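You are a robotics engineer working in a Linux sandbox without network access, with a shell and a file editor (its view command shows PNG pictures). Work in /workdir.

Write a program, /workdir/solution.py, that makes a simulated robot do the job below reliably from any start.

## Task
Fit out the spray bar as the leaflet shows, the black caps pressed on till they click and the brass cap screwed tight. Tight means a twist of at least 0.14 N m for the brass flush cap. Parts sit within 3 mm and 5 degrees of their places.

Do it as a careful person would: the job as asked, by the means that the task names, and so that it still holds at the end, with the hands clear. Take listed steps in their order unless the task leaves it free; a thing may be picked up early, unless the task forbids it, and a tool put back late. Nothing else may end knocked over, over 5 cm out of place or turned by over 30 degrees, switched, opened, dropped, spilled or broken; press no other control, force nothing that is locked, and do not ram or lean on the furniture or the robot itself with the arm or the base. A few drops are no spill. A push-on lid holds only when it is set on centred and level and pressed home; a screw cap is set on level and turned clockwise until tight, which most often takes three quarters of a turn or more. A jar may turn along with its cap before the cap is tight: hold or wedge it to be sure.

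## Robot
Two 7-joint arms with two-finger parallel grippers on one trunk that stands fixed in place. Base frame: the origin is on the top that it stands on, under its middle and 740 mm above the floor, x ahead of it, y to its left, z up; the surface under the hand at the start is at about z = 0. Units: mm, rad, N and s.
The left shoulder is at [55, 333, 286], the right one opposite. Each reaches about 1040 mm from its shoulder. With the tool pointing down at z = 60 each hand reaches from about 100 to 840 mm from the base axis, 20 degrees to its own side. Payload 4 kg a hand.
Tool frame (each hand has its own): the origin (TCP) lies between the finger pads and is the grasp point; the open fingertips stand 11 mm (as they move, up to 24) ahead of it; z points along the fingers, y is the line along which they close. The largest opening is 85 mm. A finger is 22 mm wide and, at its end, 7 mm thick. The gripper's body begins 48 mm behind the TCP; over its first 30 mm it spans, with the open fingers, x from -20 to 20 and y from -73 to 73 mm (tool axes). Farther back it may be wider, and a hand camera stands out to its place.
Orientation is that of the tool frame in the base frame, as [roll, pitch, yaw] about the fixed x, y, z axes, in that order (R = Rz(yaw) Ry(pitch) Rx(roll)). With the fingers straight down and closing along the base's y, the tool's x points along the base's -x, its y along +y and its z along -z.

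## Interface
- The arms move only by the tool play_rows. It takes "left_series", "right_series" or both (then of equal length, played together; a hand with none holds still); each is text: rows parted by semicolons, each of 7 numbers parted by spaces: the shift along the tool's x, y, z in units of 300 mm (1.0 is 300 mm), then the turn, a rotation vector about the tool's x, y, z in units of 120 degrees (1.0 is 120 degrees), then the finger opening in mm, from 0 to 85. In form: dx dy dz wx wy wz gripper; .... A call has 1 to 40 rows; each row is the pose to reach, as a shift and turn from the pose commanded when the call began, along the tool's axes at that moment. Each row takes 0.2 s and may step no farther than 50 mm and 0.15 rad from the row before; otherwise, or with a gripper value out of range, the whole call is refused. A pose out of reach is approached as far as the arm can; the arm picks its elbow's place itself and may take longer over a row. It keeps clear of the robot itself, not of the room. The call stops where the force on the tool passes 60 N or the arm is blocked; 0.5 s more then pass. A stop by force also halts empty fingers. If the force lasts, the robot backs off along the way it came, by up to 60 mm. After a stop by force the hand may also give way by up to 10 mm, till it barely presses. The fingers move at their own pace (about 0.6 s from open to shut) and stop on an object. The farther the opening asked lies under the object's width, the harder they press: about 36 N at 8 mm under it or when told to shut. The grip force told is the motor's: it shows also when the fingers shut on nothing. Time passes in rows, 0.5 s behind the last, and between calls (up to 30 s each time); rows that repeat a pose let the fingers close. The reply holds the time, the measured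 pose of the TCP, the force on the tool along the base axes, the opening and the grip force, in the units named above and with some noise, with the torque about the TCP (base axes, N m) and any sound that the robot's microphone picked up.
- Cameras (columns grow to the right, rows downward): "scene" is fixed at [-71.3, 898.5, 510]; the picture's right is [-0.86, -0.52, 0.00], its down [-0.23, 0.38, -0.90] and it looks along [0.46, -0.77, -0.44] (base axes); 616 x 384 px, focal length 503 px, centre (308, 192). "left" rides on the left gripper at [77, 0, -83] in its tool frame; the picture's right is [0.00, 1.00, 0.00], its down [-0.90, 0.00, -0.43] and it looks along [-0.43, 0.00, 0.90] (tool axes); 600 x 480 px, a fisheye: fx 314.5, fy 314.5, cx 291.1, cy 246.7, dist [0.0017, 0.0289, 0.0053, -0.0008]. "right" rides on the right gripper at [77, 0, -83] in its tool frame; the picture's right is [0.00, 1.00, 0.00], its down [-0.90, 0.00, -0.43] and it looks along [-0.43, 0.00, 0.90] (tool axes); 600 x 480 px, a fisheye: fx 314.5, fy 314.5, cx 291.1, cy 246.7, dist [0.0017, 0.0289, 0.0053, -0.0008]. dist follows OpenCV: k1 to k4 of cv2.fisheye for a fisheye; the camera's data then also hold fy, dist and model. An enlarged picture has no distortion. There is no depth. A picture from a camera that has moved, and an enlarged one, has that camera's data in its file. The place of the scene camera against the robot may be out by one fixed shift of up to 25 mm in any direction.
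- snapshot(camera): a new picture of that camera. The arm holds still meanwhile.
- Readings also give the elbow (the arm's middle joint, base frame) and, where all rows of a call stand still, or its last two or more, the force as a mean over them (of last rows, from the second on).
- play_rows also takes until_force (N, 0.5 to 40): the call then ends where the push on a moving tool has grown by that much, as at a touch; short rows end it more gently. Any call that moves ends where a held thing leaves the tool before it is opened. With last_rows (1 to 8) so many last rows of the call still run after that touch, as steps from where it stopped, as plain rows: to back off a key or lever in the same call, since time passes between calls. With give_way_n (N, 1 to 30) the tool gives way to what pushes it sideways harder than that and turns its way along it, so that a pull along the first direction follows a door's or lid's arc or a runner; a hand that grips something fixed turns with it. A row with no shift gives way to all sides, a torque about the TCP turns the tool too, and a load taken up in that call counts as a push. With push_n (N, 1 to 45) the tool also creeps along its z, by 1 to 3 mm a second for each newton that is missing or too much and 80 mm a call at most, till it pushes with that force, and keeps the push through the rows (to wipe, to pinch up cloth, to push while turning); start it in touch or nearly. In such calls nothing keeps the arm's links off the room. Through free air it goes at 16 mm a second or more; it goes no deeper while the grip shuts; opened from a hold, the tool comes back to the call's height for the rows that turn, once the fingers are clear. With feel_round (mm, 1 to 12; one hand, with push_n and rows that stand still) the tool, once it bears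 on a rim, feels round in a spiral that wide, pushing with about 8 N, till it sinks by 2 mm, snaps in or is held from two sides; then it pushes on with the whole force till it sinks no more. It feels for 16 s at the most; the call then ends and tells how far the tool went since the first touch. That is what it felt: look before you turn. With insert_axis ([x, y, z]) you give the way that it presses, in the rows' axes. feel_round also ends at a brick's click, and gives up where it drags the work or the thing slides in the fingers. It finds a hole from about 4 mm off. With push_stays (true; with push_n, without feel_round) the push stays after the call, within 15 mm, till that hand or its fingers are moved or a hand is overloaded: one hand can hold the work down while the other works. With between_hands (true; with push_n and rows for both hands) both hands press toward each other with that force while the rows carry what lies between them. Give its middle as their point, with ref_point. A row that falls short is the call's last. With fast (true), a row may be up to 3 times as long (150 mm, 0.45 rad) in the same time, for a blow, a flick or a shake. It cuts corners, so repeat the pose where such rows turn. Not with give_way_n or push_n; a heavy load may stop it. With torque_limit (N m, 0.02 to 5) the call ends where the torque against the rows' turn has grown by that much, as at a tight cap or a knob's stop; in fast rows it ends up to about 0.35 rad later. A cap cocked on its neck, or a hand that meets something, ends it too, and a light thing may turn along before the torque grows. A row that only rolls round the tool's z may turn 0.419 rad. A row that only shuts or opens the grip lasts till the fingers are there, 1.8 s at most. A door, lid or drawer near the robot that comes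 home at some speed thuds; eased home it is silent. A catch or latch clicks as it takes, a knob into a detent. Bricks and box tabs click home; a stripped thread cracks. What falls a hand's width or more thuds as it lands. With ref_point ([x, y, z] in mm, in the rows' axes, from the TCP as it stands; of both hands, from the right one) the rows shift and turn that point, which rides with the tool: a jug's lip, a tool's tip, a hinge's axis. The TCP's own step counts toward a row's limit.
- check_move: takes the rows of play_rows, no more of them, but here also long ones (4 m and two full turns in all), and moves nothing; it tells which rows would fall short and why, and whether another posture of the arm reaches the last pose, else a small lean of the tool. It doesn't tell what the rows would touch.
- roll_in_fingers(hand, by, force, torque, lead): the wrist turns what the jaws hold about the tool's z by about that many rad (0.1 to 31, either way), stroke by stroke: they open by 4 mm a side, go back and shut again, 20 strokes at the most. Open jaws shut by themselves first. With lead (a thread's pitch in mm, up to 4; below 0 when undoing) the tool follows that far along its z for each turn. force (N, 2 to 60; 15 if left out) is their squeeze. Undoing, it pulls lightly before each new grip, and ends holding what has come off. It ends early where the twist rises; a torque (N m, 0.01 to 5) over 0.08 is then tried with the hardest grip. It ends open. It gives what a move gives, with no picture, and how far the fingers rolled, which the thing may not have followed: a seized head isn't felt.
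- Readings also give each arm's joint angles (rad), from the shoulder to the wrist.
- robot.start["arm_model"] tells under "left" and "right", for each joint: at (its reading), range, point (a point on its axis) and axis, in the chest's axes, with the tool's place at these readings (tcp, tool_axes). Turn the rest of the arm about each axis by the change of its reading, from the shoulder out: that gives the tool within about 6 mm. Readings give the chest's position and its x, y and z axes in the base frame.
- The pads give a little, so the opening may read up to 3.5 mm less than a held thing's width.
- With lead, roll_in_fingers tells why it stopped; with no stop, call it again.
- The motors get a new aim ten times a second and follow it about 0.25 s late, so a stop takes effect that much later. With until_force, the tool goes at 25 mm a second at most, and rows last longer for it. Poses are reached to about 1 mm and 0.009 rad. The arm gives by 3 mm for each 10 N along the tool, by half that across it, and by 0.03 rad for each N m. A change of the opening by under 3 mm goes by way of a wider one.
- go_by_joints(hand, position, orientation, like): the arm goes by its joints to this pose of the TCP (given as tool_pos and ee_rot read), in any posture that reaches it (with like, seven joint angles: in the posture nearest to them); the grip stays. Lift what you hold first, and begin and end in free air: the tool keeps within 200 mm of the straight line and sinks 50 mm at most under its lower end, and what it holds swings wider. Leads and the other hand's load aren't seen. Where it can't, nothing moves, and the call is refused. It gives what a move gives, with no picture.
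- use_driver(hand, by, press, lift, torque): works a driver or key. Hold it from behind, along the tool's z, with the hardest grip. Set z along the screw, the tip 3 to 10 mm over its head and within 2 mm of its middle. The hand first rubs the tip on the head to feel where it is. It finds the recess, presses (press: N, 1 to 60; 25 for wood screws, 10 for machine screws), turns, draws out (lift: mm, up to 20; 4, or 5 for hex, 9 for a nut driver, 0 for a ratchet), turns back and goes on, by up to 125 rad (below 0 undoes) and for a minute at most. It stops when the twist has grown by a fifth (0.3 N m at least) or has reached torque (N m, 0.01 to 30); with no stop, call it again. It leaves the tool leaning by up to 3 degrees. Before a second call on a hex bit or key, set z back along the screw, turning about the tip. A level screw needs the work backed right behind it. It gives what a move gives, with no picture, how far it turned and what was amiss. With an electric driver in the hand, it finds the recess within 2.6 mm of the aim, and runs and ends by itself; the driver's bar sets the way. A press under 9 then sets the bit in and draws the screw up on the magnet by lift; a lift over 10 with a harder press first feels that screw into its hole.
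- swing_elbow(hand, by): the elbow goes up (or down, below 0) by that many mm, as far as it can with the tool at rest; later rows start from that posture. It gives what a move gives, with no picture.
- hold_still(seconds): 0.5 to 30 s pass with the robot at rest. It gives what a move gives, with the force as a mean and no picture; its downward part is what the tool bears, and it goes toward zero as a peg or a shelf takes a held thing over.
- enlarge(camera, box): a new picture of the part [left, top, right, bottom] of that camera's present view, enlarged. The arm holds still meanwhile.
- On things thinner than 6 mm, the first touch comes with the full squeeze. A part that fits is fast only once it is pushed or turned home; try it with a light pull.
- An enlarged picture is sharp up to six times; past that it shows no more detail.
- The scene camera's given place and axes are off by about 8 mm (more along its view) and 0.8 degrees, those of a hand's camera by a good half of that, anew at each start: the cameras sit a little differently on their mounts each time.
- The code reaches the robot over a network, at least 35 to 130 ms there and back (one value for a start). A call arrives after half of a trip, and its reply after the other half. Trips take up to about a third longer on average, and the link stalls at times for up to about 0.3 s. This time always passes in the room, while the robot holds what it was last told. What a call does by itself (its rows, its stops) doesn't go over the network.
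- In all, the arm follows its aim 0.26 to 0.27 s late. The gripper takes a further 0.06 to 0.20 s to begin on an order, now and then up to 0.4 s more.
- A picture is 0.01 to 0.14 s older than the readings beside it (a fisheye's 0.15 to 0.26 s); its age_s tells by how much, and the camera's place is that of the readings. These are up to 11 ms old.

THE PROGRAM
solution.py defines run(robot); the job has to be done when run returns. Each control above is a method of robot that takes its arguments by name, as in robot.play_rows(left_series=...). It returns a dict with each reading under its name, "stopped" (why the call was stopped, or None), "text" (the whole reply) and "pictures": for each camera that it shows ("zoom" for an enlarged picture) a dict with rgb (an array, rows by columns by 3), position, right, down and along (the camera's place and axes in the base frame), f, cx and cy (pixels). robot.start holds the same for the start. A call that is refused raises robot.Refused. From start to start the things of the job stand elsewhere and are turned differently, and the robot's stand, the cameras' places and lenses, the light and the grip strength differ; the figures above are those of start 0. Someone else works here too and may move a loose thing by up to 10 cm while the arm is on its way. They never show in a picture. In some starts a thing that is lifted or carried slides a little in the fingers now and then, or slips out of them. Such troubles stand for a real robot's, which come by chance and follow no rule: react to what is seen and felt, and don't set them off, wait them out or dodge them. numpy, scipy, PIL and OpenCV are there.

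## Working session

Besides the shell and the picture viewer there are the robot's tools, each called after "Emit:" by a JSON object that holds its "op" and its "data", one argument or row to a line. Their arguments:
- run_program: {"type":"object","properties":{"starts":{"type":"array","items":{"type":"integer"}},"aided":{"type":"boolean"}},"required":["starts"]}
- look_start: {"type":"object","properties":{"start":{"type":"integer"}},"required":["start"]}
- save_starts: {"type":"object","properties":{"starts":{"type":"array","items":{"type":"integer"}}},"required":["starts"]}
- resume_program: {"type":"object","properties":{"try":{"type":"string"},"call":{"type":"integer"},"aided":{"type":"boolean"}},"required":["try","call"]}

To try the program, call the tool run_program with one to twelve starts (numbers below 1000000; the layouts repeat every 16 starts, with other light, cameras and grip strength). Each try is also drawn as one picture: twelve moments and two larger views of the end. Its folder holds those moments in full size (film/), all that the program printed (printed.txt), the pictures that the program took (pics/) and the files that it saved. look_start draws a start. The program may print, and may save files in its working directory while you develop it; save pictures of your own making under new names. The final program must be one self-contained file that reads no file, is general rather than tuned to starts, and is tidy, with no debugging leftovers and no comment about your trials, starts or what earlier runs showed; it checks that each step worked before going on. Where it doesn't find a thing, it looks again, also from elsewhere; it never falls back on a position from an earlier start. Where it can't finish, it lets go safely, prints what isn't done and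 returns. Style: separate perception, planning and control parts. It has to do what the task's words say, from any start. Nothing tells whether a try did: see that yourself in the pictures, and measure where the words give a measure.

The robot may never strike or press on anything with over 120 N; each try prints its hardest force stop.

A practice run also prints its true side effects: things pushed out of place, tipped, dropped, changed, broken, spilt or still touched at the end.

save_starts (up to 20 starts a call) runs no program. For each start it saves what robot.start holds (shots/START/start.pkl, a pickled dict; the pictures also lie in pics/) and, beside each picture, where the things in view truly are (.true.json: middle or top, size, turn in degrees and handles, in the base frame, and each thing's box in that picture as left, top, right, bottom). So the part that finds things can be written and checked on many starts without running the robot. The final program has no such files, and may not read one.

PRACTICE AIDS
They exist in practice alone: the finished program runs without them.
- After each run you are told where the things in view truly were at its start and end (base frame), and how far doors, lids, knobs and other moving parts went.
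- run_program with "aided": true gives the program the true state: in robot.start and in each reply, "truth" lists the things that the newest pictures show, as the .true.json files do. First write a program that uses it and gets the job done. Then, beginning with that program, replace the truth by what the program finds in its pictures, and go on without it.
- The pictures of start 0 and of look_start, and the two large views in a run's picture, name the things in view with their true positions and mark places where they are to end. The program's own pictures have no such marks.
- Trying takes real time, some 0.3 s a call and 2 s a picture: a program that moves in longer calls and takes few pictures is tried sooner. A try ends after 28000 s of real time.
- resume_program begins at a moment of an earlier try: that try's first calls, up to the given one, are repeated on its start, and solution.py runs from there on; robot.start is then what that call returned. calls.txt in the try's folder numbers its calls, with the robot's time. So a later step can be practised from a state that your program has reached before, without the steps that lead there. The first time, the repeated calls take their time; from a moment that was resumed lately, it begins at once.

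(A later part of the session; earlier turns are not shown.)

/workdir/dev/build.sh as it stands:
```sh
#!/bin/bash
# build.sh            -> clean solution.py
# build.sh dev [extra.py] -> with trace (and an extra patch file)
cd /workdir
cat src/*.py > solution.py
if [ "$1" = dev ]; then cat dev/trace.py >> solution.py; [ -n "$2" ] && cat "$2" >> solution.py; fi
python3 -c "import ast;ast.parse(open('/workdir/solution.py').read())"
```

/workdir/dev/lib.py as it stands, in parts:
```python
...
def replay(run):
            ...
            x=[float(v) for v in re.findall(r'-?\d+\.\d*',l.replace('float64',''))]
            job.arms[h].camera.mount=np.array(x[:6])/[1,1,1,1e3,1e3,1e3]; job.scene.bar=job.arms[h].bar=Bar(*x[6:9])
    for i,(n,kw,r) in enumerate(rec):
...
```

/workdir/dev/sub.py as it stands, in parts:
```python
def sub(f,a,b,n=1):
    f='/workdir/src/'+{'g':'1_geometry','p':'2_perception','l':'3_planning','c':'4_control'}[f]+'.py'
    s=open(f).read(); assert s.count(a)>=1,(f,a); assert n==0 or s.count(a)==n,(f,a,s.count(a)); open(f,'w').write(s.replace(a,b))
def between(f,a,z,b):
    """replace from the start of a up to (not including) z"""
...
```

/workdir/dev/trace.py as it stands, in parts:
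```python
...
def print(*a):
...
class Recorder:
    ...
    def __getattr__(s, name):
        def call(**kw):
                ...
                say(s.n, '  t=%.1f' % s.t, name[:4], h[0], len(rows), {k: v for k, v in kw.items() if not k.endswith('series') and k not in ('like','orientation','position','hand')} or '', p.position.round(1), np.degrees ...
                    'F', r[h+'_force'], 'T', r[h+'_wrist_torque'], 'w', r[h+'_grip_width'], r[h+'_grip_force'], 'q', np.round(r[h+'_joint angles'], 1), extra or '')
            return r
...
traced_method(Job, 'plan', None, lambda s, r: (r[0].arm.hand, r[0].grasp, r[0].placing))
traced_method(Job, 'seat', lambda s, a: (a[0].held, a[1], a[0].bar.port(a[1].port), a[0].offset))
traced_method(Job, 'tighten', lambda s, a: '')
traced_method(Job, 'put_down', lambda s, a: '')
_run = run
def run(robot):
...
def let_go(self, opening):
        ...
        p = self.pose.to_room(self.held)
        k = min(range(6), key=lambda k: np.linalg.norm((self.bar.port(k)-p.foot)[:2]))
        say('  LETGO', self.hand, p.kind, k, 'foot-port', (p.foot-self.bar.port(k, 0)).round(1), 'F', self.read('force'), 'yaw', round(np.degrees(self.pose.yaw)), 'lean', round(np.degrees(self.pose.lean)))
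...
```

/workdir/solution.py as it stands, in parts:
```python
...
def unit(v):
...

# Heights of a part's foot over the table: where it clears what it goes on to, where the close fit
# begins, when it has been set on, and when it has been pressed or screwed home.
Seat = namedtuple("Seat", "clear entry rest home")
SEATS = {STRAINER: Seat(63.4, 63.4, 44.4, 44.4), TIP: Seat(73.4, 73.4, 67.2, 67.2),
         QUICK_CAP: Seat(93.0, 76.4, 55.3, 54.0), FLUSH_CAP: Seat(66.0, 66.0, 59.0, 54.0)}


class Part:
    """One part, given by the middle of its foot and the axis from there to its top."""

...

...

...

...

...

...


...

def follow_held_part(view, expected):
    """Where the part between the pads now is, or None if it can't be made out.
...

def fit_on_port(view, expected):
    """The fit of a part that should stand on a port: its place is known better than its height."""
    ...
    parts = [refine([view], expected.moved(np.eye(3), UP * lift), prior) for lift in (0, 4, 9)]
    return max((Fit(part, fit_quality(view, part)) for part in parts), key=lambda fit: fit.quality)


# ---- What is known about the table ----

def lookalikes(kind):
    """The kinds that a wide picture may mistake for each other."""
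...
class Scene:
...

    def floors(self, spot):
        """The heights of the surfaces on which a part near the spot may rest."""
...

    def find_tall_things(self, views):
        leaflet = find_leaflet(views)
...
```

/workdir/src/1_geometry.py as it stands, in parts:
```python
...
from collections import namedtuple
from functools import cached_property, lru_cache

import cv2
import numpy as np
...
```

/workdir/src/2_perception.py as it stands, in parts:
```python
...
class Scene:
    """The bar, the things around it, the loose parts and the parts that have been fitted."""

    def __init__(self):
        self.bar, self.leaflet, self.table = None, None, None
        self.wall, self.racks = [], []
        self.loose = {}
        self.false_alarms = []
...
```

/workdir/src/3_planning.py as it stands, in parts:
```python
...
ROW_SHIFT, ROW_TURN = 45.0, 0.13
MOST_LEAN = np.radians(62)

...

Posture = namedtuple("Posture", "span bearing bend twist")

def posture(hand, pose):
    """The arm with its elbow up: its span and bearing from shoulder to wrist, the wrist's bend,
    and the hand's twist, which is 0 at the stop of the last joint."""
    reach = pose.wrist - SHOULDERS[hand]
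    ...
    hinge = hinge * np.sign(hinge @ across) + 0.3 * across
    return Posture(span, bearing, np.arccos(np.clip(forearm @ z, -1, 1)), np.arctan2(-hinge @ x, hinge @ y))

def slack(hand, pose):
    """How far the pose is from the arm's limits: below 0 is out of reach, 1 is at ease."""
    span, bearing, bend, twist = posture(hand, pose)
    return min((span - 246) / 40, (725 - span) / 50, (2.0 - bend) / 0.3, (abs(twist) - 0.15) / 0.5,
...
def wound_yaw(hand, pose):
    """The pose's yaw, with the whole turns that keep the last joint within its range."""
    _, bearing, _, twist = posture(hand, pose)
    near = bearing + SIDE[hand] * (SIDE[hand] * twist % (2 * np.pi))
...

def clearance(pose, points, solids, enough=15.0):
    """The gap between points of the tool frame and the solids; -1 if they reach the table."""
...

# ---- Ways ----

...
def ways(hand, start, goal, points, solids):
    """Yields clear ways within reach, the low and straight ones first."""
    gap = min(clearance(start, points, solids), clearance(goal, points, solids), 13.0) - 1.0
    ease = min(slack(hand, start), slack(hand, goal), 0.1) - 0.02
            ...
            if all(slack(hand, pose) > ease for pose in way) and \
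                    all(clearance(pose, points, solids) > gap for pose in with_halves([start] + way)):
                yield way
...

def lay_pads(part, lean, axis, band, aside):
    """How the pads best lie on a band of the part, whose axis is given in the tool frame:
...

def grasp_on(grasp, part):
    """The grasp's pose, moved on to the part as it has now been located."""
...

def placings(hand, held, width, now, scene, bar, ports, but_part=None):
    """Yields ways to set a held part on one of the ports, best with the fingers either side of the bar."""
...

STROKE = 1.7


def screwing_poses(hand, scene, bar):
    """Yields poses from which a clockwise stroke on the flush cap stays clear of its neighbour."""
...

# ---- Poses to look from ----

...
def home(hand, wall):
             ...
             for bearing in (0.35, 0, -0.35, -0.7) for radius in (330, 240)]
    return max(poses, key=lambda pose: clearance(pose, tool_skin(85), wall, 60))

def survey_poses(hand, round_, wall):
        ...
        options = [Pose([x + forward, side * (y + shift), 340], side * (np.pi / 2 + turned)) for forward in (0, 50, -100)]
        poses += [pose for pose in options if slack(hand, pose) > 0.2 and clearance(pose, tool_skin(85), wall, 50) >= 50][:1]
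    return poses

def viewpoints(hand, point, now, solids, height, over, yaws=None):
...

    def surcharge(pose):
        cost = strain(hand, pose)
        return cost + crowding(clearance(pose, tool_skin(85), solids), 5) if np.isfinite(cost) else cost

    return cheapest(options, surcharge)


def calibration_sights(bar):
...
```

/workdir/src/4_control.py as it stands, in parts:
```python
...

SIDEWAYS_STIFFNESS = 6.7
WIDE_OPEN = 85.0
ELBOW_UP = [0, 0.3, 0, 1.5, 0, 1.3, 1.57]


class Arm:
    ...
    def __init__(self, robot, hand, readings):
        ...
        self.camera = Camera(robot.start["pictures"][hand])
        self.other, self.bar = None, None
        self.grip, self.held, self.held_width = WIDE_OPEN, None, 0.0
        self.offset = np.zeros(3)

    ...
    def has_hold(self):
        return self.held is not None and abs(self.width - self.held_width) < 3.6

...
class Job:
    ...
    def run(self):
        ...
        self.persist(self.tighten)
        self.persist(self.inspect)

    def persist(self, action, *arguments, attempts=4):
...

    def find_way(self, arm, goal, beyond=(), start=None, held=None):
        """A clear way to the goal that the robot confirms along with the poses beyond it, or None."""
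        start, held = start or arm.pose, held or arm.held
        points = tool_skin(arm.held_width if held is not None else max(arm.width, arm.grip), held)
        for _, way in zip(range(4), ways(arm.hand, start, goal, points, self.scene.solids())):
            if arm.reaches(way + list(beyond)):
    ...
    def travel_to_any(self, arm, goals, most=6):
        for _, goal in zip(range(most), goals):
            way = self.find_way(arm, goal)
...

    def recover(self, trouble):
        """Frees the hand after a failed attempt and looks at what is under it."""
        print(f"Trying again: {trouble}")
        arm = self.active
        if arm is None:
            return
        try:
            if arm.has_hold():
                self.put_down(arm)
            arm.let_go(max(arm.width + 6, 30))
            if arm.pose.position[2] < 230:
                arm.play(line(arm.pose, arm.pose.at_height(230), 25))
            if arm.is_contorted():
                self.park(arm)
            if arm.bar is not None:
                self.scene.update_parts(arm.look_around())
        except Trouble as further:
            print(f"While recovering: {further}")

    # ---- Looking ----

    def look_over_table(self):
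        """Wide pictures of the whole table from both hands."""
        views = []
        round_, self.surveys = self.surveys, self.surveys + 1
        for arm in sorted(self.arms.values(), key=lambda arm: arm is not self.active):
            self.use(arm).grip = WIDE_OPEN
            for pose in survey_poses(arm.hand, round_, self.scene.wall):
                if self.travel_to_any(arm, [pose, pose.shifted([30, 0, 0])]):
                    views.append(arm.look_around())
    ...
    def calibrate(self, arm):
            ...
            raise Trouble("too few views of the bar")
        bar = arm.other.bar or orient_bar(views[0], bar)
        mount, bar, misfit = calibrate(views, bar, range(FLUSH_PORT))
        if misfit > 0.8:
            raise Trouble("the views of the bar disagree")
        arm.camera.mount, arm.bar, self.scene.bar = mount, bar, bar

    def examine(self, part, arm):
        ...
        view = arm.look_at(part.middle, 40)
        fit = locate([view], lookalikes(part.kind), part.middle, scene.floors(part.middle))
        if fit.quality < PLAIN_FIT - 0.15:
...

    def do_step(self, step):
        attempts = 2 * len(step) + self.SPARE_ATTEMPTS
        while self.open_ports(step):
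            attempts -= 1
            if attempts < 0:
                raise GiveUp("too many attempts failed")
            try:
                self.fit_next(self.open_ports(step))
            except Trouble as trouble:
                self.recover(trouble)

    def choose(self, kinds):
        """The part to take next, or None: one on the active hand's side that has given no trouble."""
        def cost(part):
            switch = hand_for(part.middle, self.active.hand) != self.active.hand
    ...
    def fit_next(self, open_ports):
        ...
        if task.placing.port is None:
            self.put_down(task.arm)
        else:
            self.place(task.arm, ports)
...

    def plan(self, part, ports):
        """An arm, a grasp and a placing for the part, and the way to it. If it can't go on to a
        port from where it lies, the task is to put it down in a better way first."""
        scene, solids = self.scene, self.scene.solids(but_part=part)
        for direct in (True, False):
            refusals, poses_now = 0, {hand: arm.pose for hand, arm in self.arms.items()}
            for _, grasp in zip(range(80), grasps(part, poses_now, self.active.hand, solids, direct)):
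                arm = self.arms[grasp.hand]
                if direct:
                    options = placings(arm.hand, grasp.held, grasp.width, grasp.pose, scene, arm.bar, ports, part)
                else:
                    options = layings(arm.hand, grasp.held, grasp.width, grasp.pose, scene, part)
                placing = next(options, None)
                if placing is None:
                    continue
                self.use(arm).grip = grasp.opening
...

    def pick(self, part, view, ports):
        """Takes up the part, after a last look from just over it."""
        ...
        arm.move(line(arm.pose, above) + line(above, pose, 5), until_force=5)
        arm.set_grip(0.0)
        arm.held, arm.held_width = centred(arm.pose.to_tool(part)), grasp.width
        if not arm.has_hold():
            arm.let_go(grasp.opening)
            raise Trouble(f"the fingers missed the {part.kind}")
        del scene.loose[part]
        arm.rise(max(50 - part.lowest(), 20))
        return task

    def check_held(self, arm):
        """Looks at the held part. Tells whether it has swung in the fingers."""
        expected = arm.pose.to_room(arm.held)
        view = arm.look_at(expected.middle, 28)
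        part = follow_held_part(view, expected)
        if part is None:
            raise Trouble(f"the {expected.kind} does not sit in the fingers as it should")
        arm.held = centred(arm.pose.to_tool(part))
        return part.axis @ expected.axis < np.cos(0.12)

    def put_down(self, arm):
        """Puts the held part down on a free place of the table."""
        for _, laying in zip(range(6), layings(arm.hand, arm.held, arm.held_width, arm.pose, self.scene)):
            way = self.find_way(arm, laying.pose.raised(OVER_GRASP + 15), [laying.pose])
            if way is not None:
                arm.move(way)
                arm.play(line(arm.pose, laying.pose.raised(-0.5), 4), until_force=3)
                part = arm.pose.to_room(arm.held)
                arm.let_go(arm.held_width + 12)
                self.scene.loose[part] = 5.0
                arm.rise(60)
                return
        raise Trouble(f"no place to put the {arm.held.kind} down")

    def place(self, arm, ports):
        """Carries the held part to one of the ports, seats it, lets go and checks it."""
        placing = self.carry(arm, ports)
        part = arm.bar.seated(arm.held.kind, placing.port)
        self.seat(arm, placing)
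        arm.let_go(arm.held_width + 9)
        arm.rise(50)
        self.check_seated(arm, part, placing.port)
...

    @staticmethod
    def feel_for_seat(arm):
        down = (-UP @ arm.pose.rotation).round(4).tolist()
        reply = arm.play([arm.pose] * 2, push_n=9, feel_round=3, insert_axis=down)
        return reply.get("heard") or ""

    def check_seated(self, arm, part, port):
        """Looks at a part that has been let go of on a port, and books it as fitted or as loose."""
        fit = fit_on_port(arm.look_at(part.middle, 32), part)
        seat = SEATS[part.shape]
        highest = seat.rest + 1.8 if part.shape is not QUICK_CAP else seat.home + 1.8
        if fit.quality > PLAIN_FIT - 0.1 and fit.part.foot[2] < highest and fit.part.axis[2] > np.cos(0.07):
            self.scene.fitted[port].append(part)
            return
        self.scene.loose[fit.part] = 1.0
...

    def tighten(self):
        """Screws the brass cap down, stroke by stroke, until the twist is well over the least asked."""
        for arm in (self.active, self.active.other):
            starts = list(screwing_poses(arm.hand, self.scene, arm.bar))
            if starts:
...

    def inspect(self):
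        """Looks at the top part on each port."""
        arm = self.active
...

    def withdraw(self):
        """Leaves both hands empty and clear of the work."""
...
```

```bash
cd /workdir/dev && python3 - <<'E'
from sub import *
sub('l','MOST_LEAN = np.radians(62)','MOST_LEAN = np.radians(68)')
sub('l','''Posture = namedtuple("Posture", "span bearing bend twist")''','''Posture = namedtuple("Posture", "span bearing bend twist forearm")''')
sub('l','''    """The arm with its elbow up: its span and bearing from shoulder to wrist, the wrist's bend,
    and the hand's twist, which is 0 at the stop of the last joint."""''','''    """The arm with its elbow up: its span and bearing from shoulder to wrist, the wrist's bend,
    the hand's twist, which is 0 at the stop of the last joint, and the way that the forearm points."""''')
sub('l','''np.arctan2(-hinge @ x, hinge @ y))''','''np.arctan2(-hinge @ x, hinge @ y), forearm)''')
sub('l','''    span, bearing, bend, twist = posture(hand, pose)''','''    span, bearing, bend, twist, _ = posture(hand, pose)''')
sub('l','''    _, bearing, _, twist = posture(hand, pose)''','''    _, bearing, _, twist, _ = posture(hand, pose)''')
between('l','def clearance(','# ---- Ways ----','''FOREARM_SKIN = lathe([(46, -back) for back in range(0, 300, 30)], 10)


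def clearance(hand, pose, points, solids, enough=15.0):
    """The gap between the solids and the forearm or points of the tool frame; -1 if these reach the table."""
    points = points @ pose.rotation.T + pose.position
    if points[:, 2].min() < 0.3:
        return -1.0
    points = np.vstack([points, FOREARM_SKIN @ frame_along(posture(hand, pose).forearm).T + pose.wrist])
    gap, low, high = enough, points.min(0) - enough, points.max(0) + enough
    for solid in solids:
        if (solid.low < high).all() and (solid.high > low).all():
            near = points[points[:, 2] < solid.high[2] + enough]
            near = near[((near > solid.low - enough) & (near < solid.high + enough)).all(1)]
            if len(near):
                gap = min(gap, solid.distance(near).min())
    return gap


def effort(hand, poses, openings, solids, least_gap):
    """The cost of reaching the poses and of how closely the hand passes things there."""
    cost = strain(hand, *poses)
    if np.isinf(cost):
        return cost
    gap = min(clearance(hand, pose, tool_skin(opening), solids) for pose in poses for opening in openings)
    return np.inf if gap < least_gap else cost + 1.2 * max(0.0, 1 - (gap - least_gap) / 9) ** 2


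''')
sub('l','''    gap = min(clearance(start, points, solids), clearance(goal, points, solids), 13.0) - 1.0''','''    gap = min(clearance(hand, start, points, solids), clearance(hand, goal, points, solids), 13.0) - 1.0''')
sub('l','''all(clearance(pose, points, solids) > gap''','''all(clearance(hand, pose, points, solids) > gap''')
between('l','def lay_pads(','def grasp_on(','''def lay_pads(kind, lean, axis, band, aside):
    """How the pads best lie on a band of a resting part, whose axis is given in the tool frame:
    the cost and the part in that frame, or None."""
    radius, low, high = band
    shape, tip, up = SHAPES[kind], fingertip(2 * radius), Pose(UP, 0, lean).rotation[2]
    middles = corners(np.arange(-12, 12.1, 0.5), (0,), tip + np.arange(-20, 6.1, 0.5))
    feet = middles - axis * (low + high) / 2

    def on_pads(heights, offsets, inset):
        marks = feet[:, None] + (axis * heights[:, None] + np.cross([0, 1, 0], axis) * offsets[:, None])
        return (np.abs(marks[..., 0]) <= PAD_HALF_WIDTH - inset) & (marks[..., 2] <= tip - inset)

    heights = np.linspace(low, high, 19)
    contact = on_pads(heights, 0 * heights, 2.0).mean(1) * (high - low)
    pad_corners = corners((-PAD_HALF_WIDTH, PAD_HALF_WIDTH), (0,), (tip,))[None] - feet[:, None]
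    overhang = np.maximum(low - (pad_corners @ axis).min(1), 0)
    floor = (Part(kind, np.zeros(3), axis).place(np.vstack(shape.pieces)) @ up).min()
    allowed = (contact >= min(4.0, 0.95 * (high - low))) & ((pad_corners @ up).min(1) > floor + 1.8)
    for wide, height in shape.profile[shape.profile[:, 0] > radius + 1]:
        offsets = np.linspace(-1, 1, 9) * np.sqrt(wide ** 2 - radius ** 2)
        allowed &= ~on_pads(np.full(9, height), offsets, -1.5).any(1)
    if not allowed.any():
        return None
    cost = 0.04 * (13 - contact) + 0.06 * overhang + 0.03 * np.abs(middles[:, 0] - aside) + 0.04 * abs(aside)
    best = np.where(allowed, cost, np.inf).argmin()
    return cost[best], Part(kind, feet[best], axis)


def stands_straight(part):
    return abs(part.axis[2]) > np.cos(0.03)


@lru_cache(maxsize=None)
def holds(kind, tilt, direct):
    """Grips on a part that tilts so far from upright towards the tool's heading, each as
    (cost, the tool's lean, the part in the tool frame, its width)."""
    shape, found = SHAPES[kind], []
    for lean in np.radians(np.arange(-40, 61, 10)):
        axis = (level(0) * np.sin(tilt) + UP * np.cos(tilt)) @ Pose(UP, 0, lean).rotation
        leans = np.abs([lean, np.arctan2(axis[0], -axis[2])])
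        if direct and leans[1] > MOST_LEAN:
            continue
        for band in shape.bands + ([] if direct else shape.spare_bands):
            for aside in (0, -5, 5):
                laid = lay_pads(kind, lean, axis, band, aside)
                if laid is not None and not any(np.allclose(laid[1].foot, grip[2].foot) for grip in found):
                    found.append((laid[0] + 0.3 * leans.sum() + 0.6 * leans @ leans, lean, laid[1], 2 * band[0]))
    return found


def grasps(part, poses_now, busy, solids, direct):
    """Yields ways for either hand to grip the part, the best first. Direct ones let it be stood upright."""
    if stands_straight(part):
        yaws = np.radians(np.arange(0, 360, 15)) + poses_now[busy].yaw
    else:
        yaws = np.arctan2(part.axis[1], part.axis[0]) + np.array([0, np.pi])
    options = []
    for yaw in yaws:
        tilt = round(np.arctan2(part.axis @ level(yaw), part.axis[2]), 2)
        for cost, lean, held, width in holds(part.kind, tilt, direct):
            pose = Pose.putting(held.middle, part.middle, yaw, lean)
            options += [(cost + tight + 0.4 * (hand != busy), Grasp(hand, pose, held, width, width + room))
                        for room, tight in ((14, 0), (7, 0.3)) for hand in SIDE]

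    def surcharge(grasp):
        poses = [grasp.pose, grasp.pose.raised(OVER_GRASP), grasp.pose.raised(80)]
        return effort(grasp.hand, poses, (grasp.opening, grasp.width), solids, 0.5) \\
            + 0.05 * turning(grasp.hand, poses_now[grasp.hand], grasp.pose)

    return cheapest(options, surcharge)


''')
between('l','def placings(','STROKE = ','''def placings(hand, held, width, now, scene, ports, but_part=None):
    """Yields ways to set a held part on one of the ports, best with the fingers either side of the bar."""
    bar, lean, options = scene.bars[hand], swing(held), []
    for port in ports if abs(lean) < MOST_LEAN + 0.15 else ():
        for angle in np.radians(np.arange(0, 360, 15)):
            pose = Pose.putting(held.foot, bar.port(port, SEATS[held.shape].rest), bar.bearing + angle, lean)
            cost = 0.5 * abs(np.sin(angle)) + 0.04 * turning(hand, now, pose)
            options.append((cost + 0.001 * np.linalg.norm(pose.position - now.position), Placing(pose, port)))

    def surcharge(placing):
        poses = [placing.pose, over_entry(placing.pose, held), placing.pose.raised(70)]
        return effort(hand, poses, (width + 9,), scene.solids(but_part, placing.port), 1.5)

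    return cheapest(options, surcharge)


def direct_tasks(part, poses_now, busy, scene, ports, but_part):
    """Yields grasps on the part, each with a placing on one of the ports."""
    hopeless = set()
    for grasp in islice(grasps(part, poses_now, busy, scene.solids(but_part), True), 80):
        if (grasp.hand, grasp.held) not in hopeless:
            placing = next(placings(grasp.hand, grasp.held, grasp.width, grasp.pose, scene, ports, but_part), None)
            if placing is None:
                hopeless.add((grasp.hand, grasp.held))
            else:
                yield grasp, placing


def free_spots(hand, near, scene, solids, count):
    """Places on the table with room around them, well apart, each with its cost."""
    spots = corners(np.arange(120, 661, 30), SIDE[hand] * np.arange(-150, 661, 30), (10,))
    reach = np.linalg.norm((spots - SHOULDERS[hand])[:, :2], axis=1)
    room = np.min([solid.distance(spots) for solid in solids], axis=0)
    if scene.table is not None:
        room = np.minimum(room, -scene.table.distance(spots) - 40)
    costs = 0.015 * np.maximum(100 - room, 0) + 0.001 * np.linalg.norm(spots - near, axis=1)
    costs[(reach < 280) | (reach > 620) | (room < 35)] = np.inf
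    for _ in range(count):
        best = costs.argmin()
        if np.isfinite(costs[best]):
            yield costs[best], spots[best]
        costs[np.linalg.norm(spots - spots[best], axis=1) < 80] = np.inf


def layings(hand, held, width, now, scene, ports=(), but_part=None):
    """Yields ways to put a held part down in a free place, upright if it can be. With ports, only
    those after which it can be taken straight to one of them."""
    solids = scene.solids(but_part)
    slope, height = held.shape.lying
    ways_to_rest = [(0.0, held.shape.length / 2, 0.0)] + [(s * (np.pi / 2 - slope), height, 2.0) for s in (-1, 1)]
    options = []
    for spot_cost, spot in free_spots(hand, now.position, scene, solids, 14):
        for tilt, z, rest_cost in ways_to_rest:
            lean = wrap(swing(held) + tilt)
            for yaw in np.radians(np.arange(0, 360, 30)) if abs(lean) < MOST_LEAN else ():
                pose = Pose.putting(held.middle, np.r_[spot[:2], z], yaw, lean)
                under = max(1 - (tool_skin(width) @ pose.rotation[2] + pose.position[2]).min(), 0)
                if under < (8 if tilt else 2):
                    cost = spot_cost + rest_cost + 0.1 * under + 0.05 * turning(hand, now, pose)
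                    options.append((cost, (Placing(pose.raised(under), None), pose.to_room(held))))

    def surcharge(option):
        placing, part = option
        cost = effort(hand, [placing.pose, placing.pose.raised(60)], (width + 12,), solids, 5)
        for rolled_by in (-0.12, 0.12) if ports and np.isfinite(cost) else ():
            spin, poses = about_z(rolled_by), dict.fromkeys(SIDE, placing.pose)
            laid = part.moved(spin, part.middle - spin @ part.middle)
            if next(direct_tasks(laid, poses, hand, scene, ports, but_part), None) is None:
                return np.inf
        return cost

    return (placing for placing, _ in cheapest(options, surcharge))


def tasks(part, poses_now, busy, scene, ports):
    """Yields (grasp, placing): those that bring the part on to a port, then those that put it down in a better way."""
    yield from islice(direct_tasks(part, poses_now, busy, scene, ports, part), 12)
    tried = set()
    for grasp in islice(grasps(part, poses_now, busy, scene.solids(part), False), 60):
        if (grasp.hand, grasp.held) not in tried and len(tried) < 10:
            tried.add((grasp.hand, grasp.held))
            placing = next(layings(grasp.hand, grasp.held, grasp.width, grasp.pose, scene, ports, part), None)
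            if placing is not None:
                yield grasp, placing


''')
between('l','def screwing_poses(','# ---- Poses to look from','''def screwing_poses(hand, scene):
    """Yields poses from which a clockwise stroke on the flush cap stays clear of its neighbour."""
    bar, options = scene.bars[hand], []
    for across in (bar.bearing, bar.bearing + np.pi):
        for off in np.radians([0, -8, 8]):
            z = SEATS[FLUSH_CAP].home + FLUSH_CAP.bands[0][1] + fingertip(2 * FLUSH_CAP.radius)
            options.append((abs(off), Pose(bar.port(FLUSH_PORT, z), across + off + STROKE / 2)))
    solids = scene.solids(but_port=FLUSH_PORT)

    def surcharge(start):
        stroke = [Pose(start.position, start.yaw - angle) for angle in np.linspace(0, STROKE, 10)]
        if turning(hand, stroke[0], stroke[-1]) > np.pi:
            return np.inf
        return effort(hand, stroke, (2 * FLUSH_CAP.radius + 8,), solids, 1.0)

    return cheapest(options, surcharge)


''')
sub('l','clearance(pose, tool_skin(85), wall, 60)','clearance(hand, pose, tool_skin(85), wall, 60)')
sub('l','''        poses += [pose for pose in options if slack(hand, pose) > 0.2 and clearance(pose, tool_skin(85), wall, 50) >= 50][:1]''',
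'''        poses += [pose for pose in options
                  if slack(hand, pose) > 0.2 and clearance(hand, pose, tool_skin(85), wall, 50) >= 50][:1]''')
sub('l','''
    def surcharge(pose):
        cost = strain(hand, pose)
        return cost + crowding(clearance(pose, tool_skin(85), solids), 5) if np.isfinite(cost) else cost

    return cheapest(options, surcharge)
''','''    return cheapest(options, lambda pose: effort(hand, [pose], (85,), solids, 5))
''')
sub('g','from functools import cached_property, lru_cache\n','from functools import cached_property, lru_cache\nfrom itertools import islice\n')
sub('p','''        self.bar, self.leaflet, self.table = None, None, None
''','''        self.bar, self.leaflet, self.table = None, None, None
        self.bars = {}
''')
sub('p','''    """The bar, the things around it, the loose parts and the parts that have been fitted."""''','''    """The bar, the things around it, the loose parts and the parts that have been fitted.

    `bars` holds the bar as each hand finds it; the two differ a little.
    """''')
E
cat > t2.py <<'E'
from lib import *
import sys
Part.__repr__ = lambda p: '%s%s%s' % (p.kind, p.foot.round(1), p.axis.round(2))
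Pose.__repr__ = lambda p: '%s%s' % (p.position.round(1), np.degrees(p.angles).round(0))
sc=Scene(); sc.bar=Bar(314.7,80.6,-np.pi/2); sc.leaflet=np.array([490,100,-np.pi/2]); sc.racks=[np.array([434,-214,1.57]),np.array([434,378,1.57])]
sc.bars={h:sc.bar for h in SIDE}; sc.wall=[wall_solid(742,108,-1.57)]; sc.table=Solid(corners((-55,742),(-568,728),(-100,200)))
for xy in ((124,269),(165,-227),(189,89),(237,190),(353,-74),(185,27)): sc.loose[Part('black cap',[*xy,0])]=1
def test(p,ports=(0,),depth=0):
    hand=hand_for(p.middle,'right'); t=time.time()
    g,pl=next(tasks(p,{h:home(h,[]) for h in SIDE},hand,sc,ports),(None,None))
    if g is None: print(' '*depth*4,p,'NONE','%.1fs'%(time.time()-t)); return
    w=next(ways(g.hand,g.pose.raised(50),pl.pose.raised(40),tool_skin(g.width,g.held),sc.solids()),None)
    print(' '*depth*4,p,'|',*g[:4],'|',*pl,w and len(w),'%.1fs'%(time.time()-t))
    if pl.port is None and depth<2: test(pl.pose.to_room(g.held),ports,depth+1)
if __name__=='__main__':
  for k in ('strainer','red tip','black cap'):
    for p in resting_poses(k,np.array([303,352.]),[0,1.38,3,4.5]): test(p)
  for p in resting_poses('red tip',np.array([350,-400.]),[0,1.38,3,4.5]): test(p,(4,))
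E
python3 t2.py
```

```text
 strainer[303. 352.   0.][0. 0. 1.] | left [304.9 355.3  45.8][420.  10.   0.] strainer[-4.3  0.  45.8][ 0.17  0.   -0.98] 19.5 | [314.7 199.4  90.2][90. 10.  0.] 0 5 0.4s
 strainer[303.  352.   28.9][-0. -0. -1.] | right [292.5 341.5  33.2][225.  60.   0.] strainer[ 3.7  0.  15.1][-0.87  0.    0.5 ] 12.2 | [138.4 139.4  26.6][150. -41.   0.] None 23 0.9s
     strainer[132.3 142.9  12.7][-0.85  0.49  0.19] | right [ 99.4 161.9  35.3][330. -20.   0.] strainer[-28.    0.   34.2][ 0.86  0.   -0.51] 19.5 | [314.7 180.6  86. ][-90.  59.   0.] 0 24 0.2s
 strainer[288.8 352.    6.2][0.98 0.   0.19] | left [326.1 352.   28.7][180. -30.   0.] strainer[-21.    0.   38.2][ 0.76  0.   -0.66] 19.5 | [314.7 180.5  85.3][-90.  49.   0.] 0 19 0.1s
 strainer[300.3 338.1   6.2][0.19 0.96 0.19] | left [307.6 375.7  27.8][259. -40.   0.] strainer[-15.4   0.   41.1][ 0.63  0.   -0.78] 19.5 | [314.7 209.5  86.1][90. 39.  0.] 0 26 0.1s
 strainer[317.  350.    6.2][-0.97  0.14  0.19] | left [292.6 353.5  32.9][172. -10.   0.] strainer[29.  0. 22.][-1.    0.   -0.02] 19.5 | [324.7 429.1  32.9][120. -10.   0.] None 7 0.7s
     strainer[337.1 407.7   6.2][-0.49  0.85  0.19] | left [318.1 440.6  28.7][120.  20.   0.] strainer[28.   0.  34.2][-0.86  0.   -0.51] 19.5 | [314.7 210.6  86. ][-90. -59.   0.] 0 23 0.1s
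 strainer[306.  365.9   6.2][-0.21 -0.96  0.19] | right [297.9 328.5  27.8][-102.   40.    0.] strainer[15.4  0.  41.1][-0.63  0.   -0.78] 19.5 | [318.3 182.1  86.1][105. -39.   0.] 0 26 0.1s
 red tip[303. 352.   0.][0. 0. 1.] | left [304.8 355.1  36.5][420.  10.   0.] red tip[-2.9  0.  36.5][ 0.17  0.   -0.98] 12.7 | [314.7 199.1 103.7][90. 10.  0.] 0 5 0.5s
 red tip[303.  352.   25.5][-0. -0. -1.] | left [307.1 345.   27.4][120. -40.   0.] red tip[-5.   0.   6.7][0.64 0.   0.77] 19.5 | [413.9 610.5  27. ][120.  35.   0.] None 11 1.6s
     red tip[413.8 610.7  18.7][ 0.48 -0.84 -0.26] | left [423.4 594.1  34.5][120. -40.   0.] red tip[-4.5  0.  24.4][ 0.91  0.   -0.42] 19.5 | [314.7 175.4  81.7][-90.  65.   0.] 0 31 0.1s
 red tip[290.7 352.   11.9][ 0.97  0.   -0.26] | left [316.3 352.   28.1][180. -10.   0.] red tip[-22.4   0.   20.4][1.   0.   0.08] 12.7 | [341.5 413.3  28. ][150. -10.   0.] None 5 0.5s
     red tip[319.3 426.2  11.9][ 0.84 -0.48 -0.26] | left [335.9 416.6  27.7][-30.  40.   0.] red tip[ 4.5  0.  24.4][-0.91  0.   -0.42] 19.5 | [314.7 215.8  81.7][-90. -65.   0.] 0 17 0.1s
 red tip[300.7 339.9  11.9][ 0.18  0.95 -0.26] | left [304.3 358.7  27.7][259. -40.   0.] red tip[-4.5  0.  24.4][ 0.91  0.   -0.42] 19.5 | [314.7 175.4  81.7][-90.  65.   0.] 0 15 0.0s
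 red tip[315.2 350.3  11.9][-0.96  0.14 -0.26] | left [304.9 351.7  27.8][172. -10.   0.] red tip[13.   0.  13.9][-0.91  0.    0.42] 19.5 | [330.9 418.4  27.8][120. -10.   0.] None 7 0.2s
     red tip[336.2 409.3  11.9][-0.48  0.84 -0.26] | left [326.6 425.9  27.7][300. -40.   0.] red tip[-4.5  0.  24.4][ 0.91  0.   -0.42] 19.5 | [314.7 175.4  81.7][-90.  65.   0.] 0 15 0.0s
 red tip[305.6 364.   11.9][-0.2  -0.94 -0.26] | right [301.6 345.3  27.7][-102.   40.    0.] red tip[ 4.5  0.  24.4][-0.91  0.   -0.42] 19.5 | [324.8 178.1  81.7][120. -65.   0.] 0 24 0.1s
 black cap[303. 352.   0.][0. 0. 1.] | left [304.6 354.7  32.2][420.  10.   0.] black cap[-2.5  0.  32.2][ 0.17  0.   -0.98] 30 | [314.7 198.7  87.5][90. 10.  0.] 0 5 0.3s
 black cap[303. 352.  26.][-0. -0. -1.] | left [306.9 345.2  27.1][120. -40.   0.] black cap[-5.3  0.   5.8][0.64 0.   0.77] 30 | [413.  612.2  24.5][120.  50.   0.] None 13 2.1s
     black cap[413.5 611.3  16.7][ 0.5  -0.87  0.  ] | left [426.2 589.3  30.6][120. -30.   0.] black cap[-15.1   0.   24.7][ 0.87  0.   -0.5 ] 30 | [314.7 181.7  80.7][-90.  60.   0.] 0 30 0.1s
 black cap[290. 352.  15.][1. 0. 0.] | left [315.4 352.   28.9][180. -30.   0.] black cap[-15.1   0.   24.7][ 0.87  0.   -0.5 ] 30 | [314.7 181.7  80.7][-90.  60.   0.] 0 18 0.1s
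 black cap[300.5 339.2  15. ][0.19 0.98 0.  ] | left [305.4 364.6  27. ][259. -40.   0.] black cap[-12.1   0.   25.8][ 0.77  0.   -0.64] 30 | [314.7 183.6  81.2][-90.  50.   0.] 0 13 0.1s
 black cap[315.9 350.2  15. ][-0.99  0.14  0.  ] | left [302.1 352.1  27. ][172. -10.   0.] black cap[15.8  0.   9.5][-0.98  0.    0.17] 30 | [329.5 420.8  27. ][120. -10.   0.] None 7 0.6s
     black cap[336.5 408.7  15. ][-0.5   0.87  0.  ] | left [323.8 430.7  28.9][120.  30.   0.] black cap[15.1  0.  24.7][-0.87  0.   -0.5 ] 30 | [314.7 209.5  80.7][-90. -60.   0.] 0 24 0.1s
 black cap[305.7 364.7  15. ][-0.21 -0.98  0.  ] | right [300.3 339.4  27. ][-102.   40.    0.] black cap[12.1  0.  25.8][-0.77  0.   -0.64] 30 | [320.7 185.2  81.2][120. -50.   0.] 0 23 0.1s
 red tip[ 350. -400.    0.][0. 0. 1.] | right [ 350.  -400.    35.3][-90.   0.   0.] red tip[ 0.   0.  35.3][ 0.  0. -1.] 12.7 | [314.7  11.6 102.5][-90.   0.   0.] 4 10 0.1s
 red tip[ 350.  -400.    25.5][-0. -0. -1.] | left [ 347.4 -390.3   23.6][105.  60.   0.] red tip[6.7 0.  7.8][-0.87  0.    0.5 ] 19.5 | [ 307.8 -150.    27.1][180. -15.   0.] None 15 1.0s
     red tip[ 312.3 -150.    17.9][-0.97  0.   -0.26] | left [ 290.9 -150.    32.2][180.  50.   0.] red tip[ 2.8  0.  25.6][-0.82  0.   -0.58] 19.5 | [324.3  28.3  84.3][240. -55.   0.] 4 19 0.1s
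 red tip[ 337.7 -400.    11.9][ 0.97  0.   -0.26] | right [ 356.8 -400.    27.7][180. -40.   0.] red tip[-4.5  0.  24.4][ 0.91  0.   -0.42] 19.5 | [314.7  -8.6  81.7][-90.  65.   0.] 4 19 0.1s
 red tip[ 347.7 -412.1   11.9][ 0.18  0.95 -0.26] | right [ 351.3 -393.3   27.7][259. -40.   0.] red tip[-4.5  0.  24.4][ 0.91  0.   -0.42] 19.5 | [314.7  -8.6  81.7][-90.  65.   0.] 4 15 0.1s
 red tip[ 362.2 -401.7   11.9][-0.96  0.14 -0.26] | right [ 339.  -398.4   26.4][172.   0.   0.] red tip[23.4  0.  14.6][-0.97  0.    0.26] 12.7 | [ 410.4 -414.4   26.4][150.   0.   0.] None 3 0.5s
     red tip[ 430.7 -426.2   11.9][-0.84  0.48 -0.26] | left [ 414.1 -416.6   27.7][150.  40.   0.] red tip[ 4.5  0.  24.4][-0.91  0.   -0.42] 19.5 | [324.8  29.1  81.7][240. -65.   0.] 4 19 0.1s
 red tip[ 352.6 -388.    11.9][-0.2  -0.94 -0.26] | right [ 348.6 -406.7   27.7][ 78. -40.   0.] red tip[-4.5  0.  24.4][ 0.91  0.   -0.42] 19.5 | [314.7  -8.6  81.7][-90.  65.   0.] 4 30 0.1s
```

```bash
cd /workdir/dev && python3 - <<'E'
from sub import *
between('g',"# Heights of a part's foot over the table","class Part:",'''# Heights of a part's foot over the table: where it clears what it goes on to, where the close fit
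# begins, where it can no longer fall off, when it has been set on, and when pressed or screwed home.
Seat = namedtuple("Seat", "clear entry caught rest home")
SEATS = {STRAINER: Seat(63.4, 63.4, 49.0, 44.3, 44.3), TIP: Seat(73.3, 73.3, 70.2, 67.0, 67.0),
         QUICK_CAP: Seat(92.6, 76.4, 57.8, 55.3, 54.0), FLUSH_CAP: Seat(66.0, 66.0, 61.5, 59.0, 54.0)}


''')
between('p','def follow_held_part(','def fit_on_port(','''def sight_held_part(view, expected):
    """The part between the pads as it appears, and the ray to it; None if it can't be made out."""
    fit = fit_held_part(view, expected)
    if fit.quality < PLAIN_FIT - 0.1:
        return None, None
    axis = expected.axis if fit.part.axis @ expected.axis > np.cos(0.06) else fit.part.axis
    return Part(expected.kind, fit.part.middle - axis * expected.shape.length / 2, axis), unit(fit.part.middle - view.place)


def gauge_held_part(view, expected):
    """A part that has been gripped but not lifted, so that its height is known, and by how much
    the picture overstates its distance."""
    part, ray = sight_held_part(view, expected)
    if part is None:
        return expected, 0.0
    excess = float(np.clip((part.middle - expected.middle)[2] / ray[2], -3.5, 3.5))
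    return part.moved(np.eye(3), -excess * ray), excess


def follow_held_part(view, expected, excess):
    """Where the part between the pads now is, or None if it can't be made out.

    The picture tells its distance poorly, so that is kept unless the part has plainly slid.
    """
    part, ray = sight_held_part(view, expected)
    if part is None:
        return None
    shift = part.middle - expected.middle
    along = shift @ ray
    has_slid = np.linalg.norm(shift - along * ray) > 0.7 or abs(along - excess) > 2.5
    return part.moved(np.eye(3), -(excess if has_slid else along) * ray)


''')
sub('p','''    return max((Fit(part, fit_quality(view, part)) for part in parts), key=lambda fit: fit.quality)
''','''    return max((Fit(part, fit_quality(view, part)) for part in parts), key=lambda fit: fit.quality)


def is_seated(fit, highest):
    return fit.quality > PLAIN_FIT - 0.1 and fit.part.foot[2] < highest + 2.2 and fit.part.axis[2] > np.cos(0.08)
''')
between('p','    def floors(self','    def find_tall_things','''    def floors(self, part):
        """The heights of the surfaces on which a part that was seen about there may rest."""
        tops = [(rack_solid(*pose), z) for pose in self.racks for z in RACK_HEIGHTS]
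        tops += [(solid, solid.high[2]) for solid in [self.bar.body] + self.bar.feet]
        tops += [(solid, z) for solid in self.bar.ports for z in (SEATS[part.shape].rest, SEATS[part.shape].entry)]
        return [0.0] + [z for solid, z in tops if solid.distance(np.array([[*part.middle[:2], solid.low[2] + 3]]))[0] < 3]

''')
sub('c','scene.floors(part.middle)','scene.floors(part)',0)
sub('c','''        self.other, self.bar = None, None
        self.grip, self.held, self.held_width = WIDE_OPEN, None, 0.0
''','''        self.other = None
        self.grip, self.held, self.held_width, self.held_excess = WIDE_OPEN, None, 0.0, 0.0
''')
between('c','    def recover(self','    # ---- Looking ----','''    def recover(self, trouble):
        """Frees the hand after a failed attempt and looks at what is under it."""
        print(f"Trying again: {trouble}")
        arm = self.active
        if arm is None:
            return
        try:
            self.free(arm)
            if arm.pose.position[2] < 230:
                arm.play(line(arm.pose, arm.pose.at_height(230), 25))
            if arm.is_contorted():
                self.park(arm)
            if arm.hand in self.scene.bars:
                self.scene.update_parts(arm.look_around())
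        except Trouble as further:
            print(f"While recovering: {further}")

    def free(self, arm):
        """Lifts the hand off the work and puts down what it holds, unless that is stuck fast."""
        if arm.has_hold() and arm.pose.position[2] < 150:
            if arm.play(line(arm.pose, arm.pose.at_height(150), 5), until_force=15)["stopped"]:
                arm.held = None
        if arm.has_hold():
            self.put_down(arm)
        arm.let_go(max(arm.width + 6, 24))
        if arm.pose.position[2] < 150:
            arm.play(line(arm.pose, arm.pose.at_height(150), 25))

''')
sub('c','''        bar = arm.other.bar or orient_bar(views[0], bar)
''','''        if not self.scene.bars:
            bar = orient_bar(views[0], bar)
''')
sub('c','''        arm.camera.mount, arm.bar, self.scene.bar = mount, bar, bar''','''        arm.camera.mount, self.scene.bar, self.scene.bars[arm.hand] = mount, bar, bar''')
between('c','    def do_step(self','    def choose(','''    def do_step(self, step):
        attempts = 2 * len(step) + self.SPARE_ATTEMPTS
        while self.open_ports(step):
            attempts -= 1
            if attempts < 0:
                raise GiveUp("too many attempts failed")
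            try:
                self.fit_next(self.open_ports(step))
                if not self.open_ports(step) and FLUSH_PORT not in step:
                    self.inspect(step)
            except Trouble as trouble:
                self.recover(trouble)

''')
between('c','    def plan(self','    def pick(self','''    def plan(self, part, ports):
        """An arm, a grasp and a placing for the part, and the way to it. If it can't go on to a
        port from where it lies, the task is to put it down in a better way first."""
        poses_now = {hand: arm.pose for hand, arm in self.arms.items()}
        for grasp, placing in tasks(part, poses_now, self.active.hand, self.scene, ports):
            arm = self.use(self.arms[grasp.hand])
            arm.grip = grasp.opening
            lifted = grasp.pose.raised(80)
            onward = arc(arm.hand, lifted, placing.pose.raised(70)) + [placing.pose]
            way = self.find_way(arm, grasp.pose.raised(OVER_GRASP), [grasp.pose] * 3 + [lifted] + onward)
            if way is not None:
                return Task(arm, grasp, placing), way
        raise Trouble(f"no way to take a {part.kind}")

''')
sub('c','''            self.put_down(task.arm)
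        else:''','''            self.check_held(task.arm)
            self.put_down(task.arm, ports)
        else:''')
between('c','        arm.set_grip(0.0)\n        arm.held, arm','    def tighten(','''        arm.set_grip(0.0)
        if abs(arm.width - grasp.width) > HOLD_TOLERANCE:
            arm.set_grip(grasp.opening)
            raise Trouble(f"the fingers missed the {part.kind}")
        del scene.loose[part]
        view = arm.look_at(part.middle, 28)
        part, arm.held_excess = gauge_held_part(view, arm.pose.to_room(centred(arm.pose.to_tool(part))))
        arm.held, arm.held_width = centred(arm.pose.to_tool(part)), grasp.width
        arm.rise(45)
        return task

    def check_held(self, arm):
        """Looks at the held part. Tells whether it has swung in the fingers."""
        view = arm.look_at(arm.pose.to_room(arm.held).middle, 28)
        expected = arm.pose.to_room(arm.held)
        part = follow_held_part(view, expected, arm.held_excess)
        if part is None:
            raise Trouble(f"the {expected.kind} does not sit in the fingers as it should")
        arm.held = centred(arm.pose.to_tool(part))
        return part.axis @ expected.axis < np.cos(0.12)

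    def put_down(self, arm, ports=()):
        """Puts the held part down on a free place, from where it can be taken to one of the ports."""
        for laying in islice(layings(arm.hand, arm.held, arm.held_width, arm.pose, self.scene, ports), 6):
            way = self.find_way(arm, laying.pose.raised(OVER_GRASP + 15), [laying.pose])
            if way is not None:
                arm.move(way)
                arm.play(line(arm.pose, laying.pose.raised(-1), 4), until_force=4)
                part = arm.pose.to_room(arm.held)
                arm.let_go(arm.held_width + 12)
                self.scene.loose[part] = 5.0
                arm.rise(60)
                return
        raise Trouble(f"no place to put the {arm.held.kind} down")

    def place(self, arm, ports):
        """Carries the held part to one of the ports, seats it, lets go and checks it."""
        placing, kind = self.carry(arm, ports), arm.held.kind
        clicked = self.seat(arm, placing)
        if SHAPES[kind] is QUICK_CAP and not clicked:
            self.press_home(arm)
        arm.let_go(arm.held_width + 9)
        arm.rise(50)
        self.scene.fitted[placing.port].append(self.scene.bars[arm.hand].seated(kind, placing.port))
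        self.check_port(arm, placing.port, arm.look_at(self.scene.fitted[placing.port][-1].middle, 32))

    def carry(self, arm, ports):
        """Brings the held part upright over a port, with its place in the fingers known."""
        for _ in range(4):
            for placing in islice(placings(arm.hand, arm.held, arm.held_width, arm.pose, self.scene, ports), 8):
                way = self.find_way(arm, over_entry(placing.pose, arm.held), [placing.pose])
                if way is not None:
                    break
            else:
                raise Trouble(f"no way to bring the {arm.held.kind} on to a port")
            arm.move(way)
            if not self.check_held(arm):
                return placing
        raise Trouble(f"the {arm.held.kind} keeps swinging in the fingers")

    def seat(self, arm, placing):
        """Lowers the held part on to its seat, feeling for it where it catches. Tells whether it clicked."""
        seat, bar = SEATS[arm.held.shape], self.scene.bars[arm.hand]

        def aim(z):
            return Pose.putting(arm.held.foot, bar.port(placing.port, z), placing.pose.yaw, swing(arm.held))

        def height():
            return arm.pose.to_room(arm.held).foot[2]

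        def lower(start):
            return arm.play([start] + line(start, start.raised(seat.rest - 2 - height()), 3), until_force=9)

        def feel():
            down = (-UP @ arm.pose.rotation).round(4).tolist()
            return arm.play([arm.pose] * 2, push_n=9, feel_round=3, insert_axis=down)

        for _ in range(3):
            arm.line_up(aim(seat.entry + 2.5))
            for action in (lambda: lower(aim(height())), feel, lambda: lower(arm.pose), feel):
                reply = action()
                if height() < seat.caught:
                    return has_clicked(reply)
            arm.move(line(arm.pose, arm.pose.raised(seat.clear + OVER_ENTRY - height()), 10))
            self.check_held(arm)
        raise Trouble(f"the {arm.held.kind} would not go on to port {placing.port + 1}")

    @staticmethod
    def press_home(arm):
        """Presses the held cap down till it clicks, or till it withstands a light pull."""
        for depth in (7, 10, 13):
            if has_clicked(arm.play(line(arm.pose, arm.pose.raised(-depth), 2), until_force=2.8 * depth)):
                return
            seat = arm.pose.to_room(arm.held).foot[2]
            reply = arm.play(line(arm.pose, arm.pose.raised(3 - SEATS[QUICK_CAP].home + seat + arm.read("force")[2] / 3.3), 1), until_force=40)
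            if arm.read("force")[2] < -3:
                return
        raise Trouble("the black cap did not click")

    def check_port(self, arm, port, view):
        """Checks the top part on a port, with a second look before it is given up as loose."""
        part = self.scene.bars[arm.hand].seated(self.scene.fitted[port][-1].kind, port)
        highest = SEATS[part.shape].rest
        fit = fit_on_port(view, part)
        yaws = arm.pose.yaw + np.radians([-70, 70, -110, 110, 180])
        if not is_seated(fit, highest) and \\
                self.travel_to_any(arm, viewpoints(arm.hand, part.middle, arm.pose, self.scene.solids(), 70, 0, yaws)):
            fit = fit_on_port(arm.look_at(part.middle, 32), part)
        if not is_seated(fit, highest):
            self.scene.fitted[port].pop()
            if fit.quality > 0.1:
                self.scene.loose[fit.part] = 1.0
            raise Trouble(f"the {part.kind} does not sit on port {port + 1}")

    def inspect(self, step):
        """Looks once more at all the parts of a step."""
        arm = self.active
        for ports in ((3, 4), (0, 1, 2)):
            point = self.scene.bar.port(np.mean(ports), 75)
            if not self.travel_to_any(arm, viewpoints(arm.hand, point, arm.pose, self.scene.solids(), 80, 10)):
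                raise Trouble("no view of the bar")
            view = arm.look_at(point, 70)
            for port in ports:
                self.check_port(arm, port, view)

    # ---- The brass cap ----

''')
sub('c','''        self.persist(self.inspect)
''','')
between('c','    def inspect(self):\n','    def withdraw(','')
sub('c','screwing_poses(arm.hand, self.scene, arm.bar)','screwing_poses(arm.hand, self.scene)')
sub('c','''                if arm.has_hold():
                    self.put_down(arm)
                self.park(arm)''','''                self.free(arm)
                self.park(arm)''')
sub('c','abs(self.width - self.held_width) < 3.6','abs(self.width - self.held_width) < HOLD_TOLERANCE')
sub('c','''SIDEWAYS_STIFFNESS = 6.7
WIDE_OPEN = 85.0
ELBOW_UP = [0, 0.3, 0, 1.5, 0, 1.3, 1.57]
''','''WIDE_OPEN, HOLD_TOLERANCE = 85.0, 3.0
AXIAL_STIFFNESS = 3.3
ELBOW_UP = [0, 0.3, 0, 1.5, 0, 1.3, 1.57]


def has_clicked(reply):
    return any(sound in (reply.get("heard") or "") for sound in ("snap", "click"))
''')
between('c','    @staticmethod\n    def press_home','    def check_port(','''    @staticmethod
    def press_home(arm):
        """Presses the held cap down till it clicks, or till it withstands a light pull."""
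        for push in (22, 30, 38):
            reply = arm.play(line(arm.pose, arm.pose.raised(-push / AXIAL_STIFFNESS), 2), until_force=push)
            if has_clicked(reply):
                return
            slack = max(arm.read("force")[2], 0) / AXIAL_STIFFNESS
            arm.play(line(arm.pose, arm.pose.raised(slack + 2), 1) + [arm.pose.raised(slack + 2)] * 2)
            if arm.read("force")[2] < -3:
                return
        raise Trouble("the black cap did not click")

''')
sub('c','''        for _, way in zip(range(4), ways(arm.hand, start, goal, points, self.scene.solids())):''','''        for way in islice(ways(arm.hand, start, goal, points, self.scene.solids()), 4):''')
sub('c','''        for _, goal in zip(range(most), goals):''','''        for goal in islice(goals, most):''')
sub('c','''    def find_way(self, arm, goal, beyond=(), start=None, held=None):''','''    def find_way(self, arm, goal, beyond=()):''')
sub('c','''        start, held = start or arm.pose, held or arm.held
        points = tool_skin(arm.held_width if held is not None else max(arm.width, arm.grip), held)
''','''        points = tool_skin(arm.held_width if arm.held is not None else max(arm.width, arm.grip), arm.held)
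''')
sub('c','ways(arm.hand, start, goal, points','ways(arm.hand, arm.pose, goal, points')
E
python3 - <<'E'
s=open('/workdir/dev/trace.py').read()
s=s.replace("a[0].bar.port(a[1].port)","s.scene.bars[a[0].hand].port(a[1].port)")
s=s.replace("self.bar.port","BAR[self.hand].port")
s=s.replace("_run = run","BAR={}\n_si=Scene.__init__\ndef _i(s): _si(s); s.bars=BAR\nScene.__init__=_i\ntraced('gauge_held_part', lambda a, r: 'excess %.1f' % r[1])\n_run = run")
s=s.replace("extra or '')","{k: (v[:14]+'..'+v[-0:][27:75] if k=='stopped' else v) for k, v in extra.items()} or '')")
open('/workdir/dev/trace.py','w').write(s)
s=open('/workdir/dev/lib.py').read()
s=s.replace("job.scene.bar=job.arms[h].bar=","job.scene.bar=job.scene.bars[h]=")
open('/workdir/dev/lib.py','w').write(s)
E
cd .. && grep -n "\.bar\b" src/4_control.py; dev/build.sh dev; python3 -m pyflakes solution.py 2>&1 | head; grep -n "heard" -r runs/005_start8/printed.txt | head -5 | cut -c1-300
```

```text
287:        self.scene.bar = find_bar(views)
288:        if self.scene.bar is None:
298:        views, bar = [], self.scene.bar
309:        arm.camera.mount, self.scene.bar, self.scene.bars[arm.hand] = mount, bar, bar
360:            off_bar = np.linalg.norm(part.middle - self.scene.bar.origin)
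544:            point = self.scene.bar.port(np.mean(ports), 75)
python3.13: No module named pyflakes
71:cap -4 [315.   57.9  86.4] [ 0.     0.    -0.002] [-1.6 -3.3 11.3] [-0.05, 0.02, -0.03] 29.3 26.1 {'t': 92.4, 'heard': 'snap'}
```

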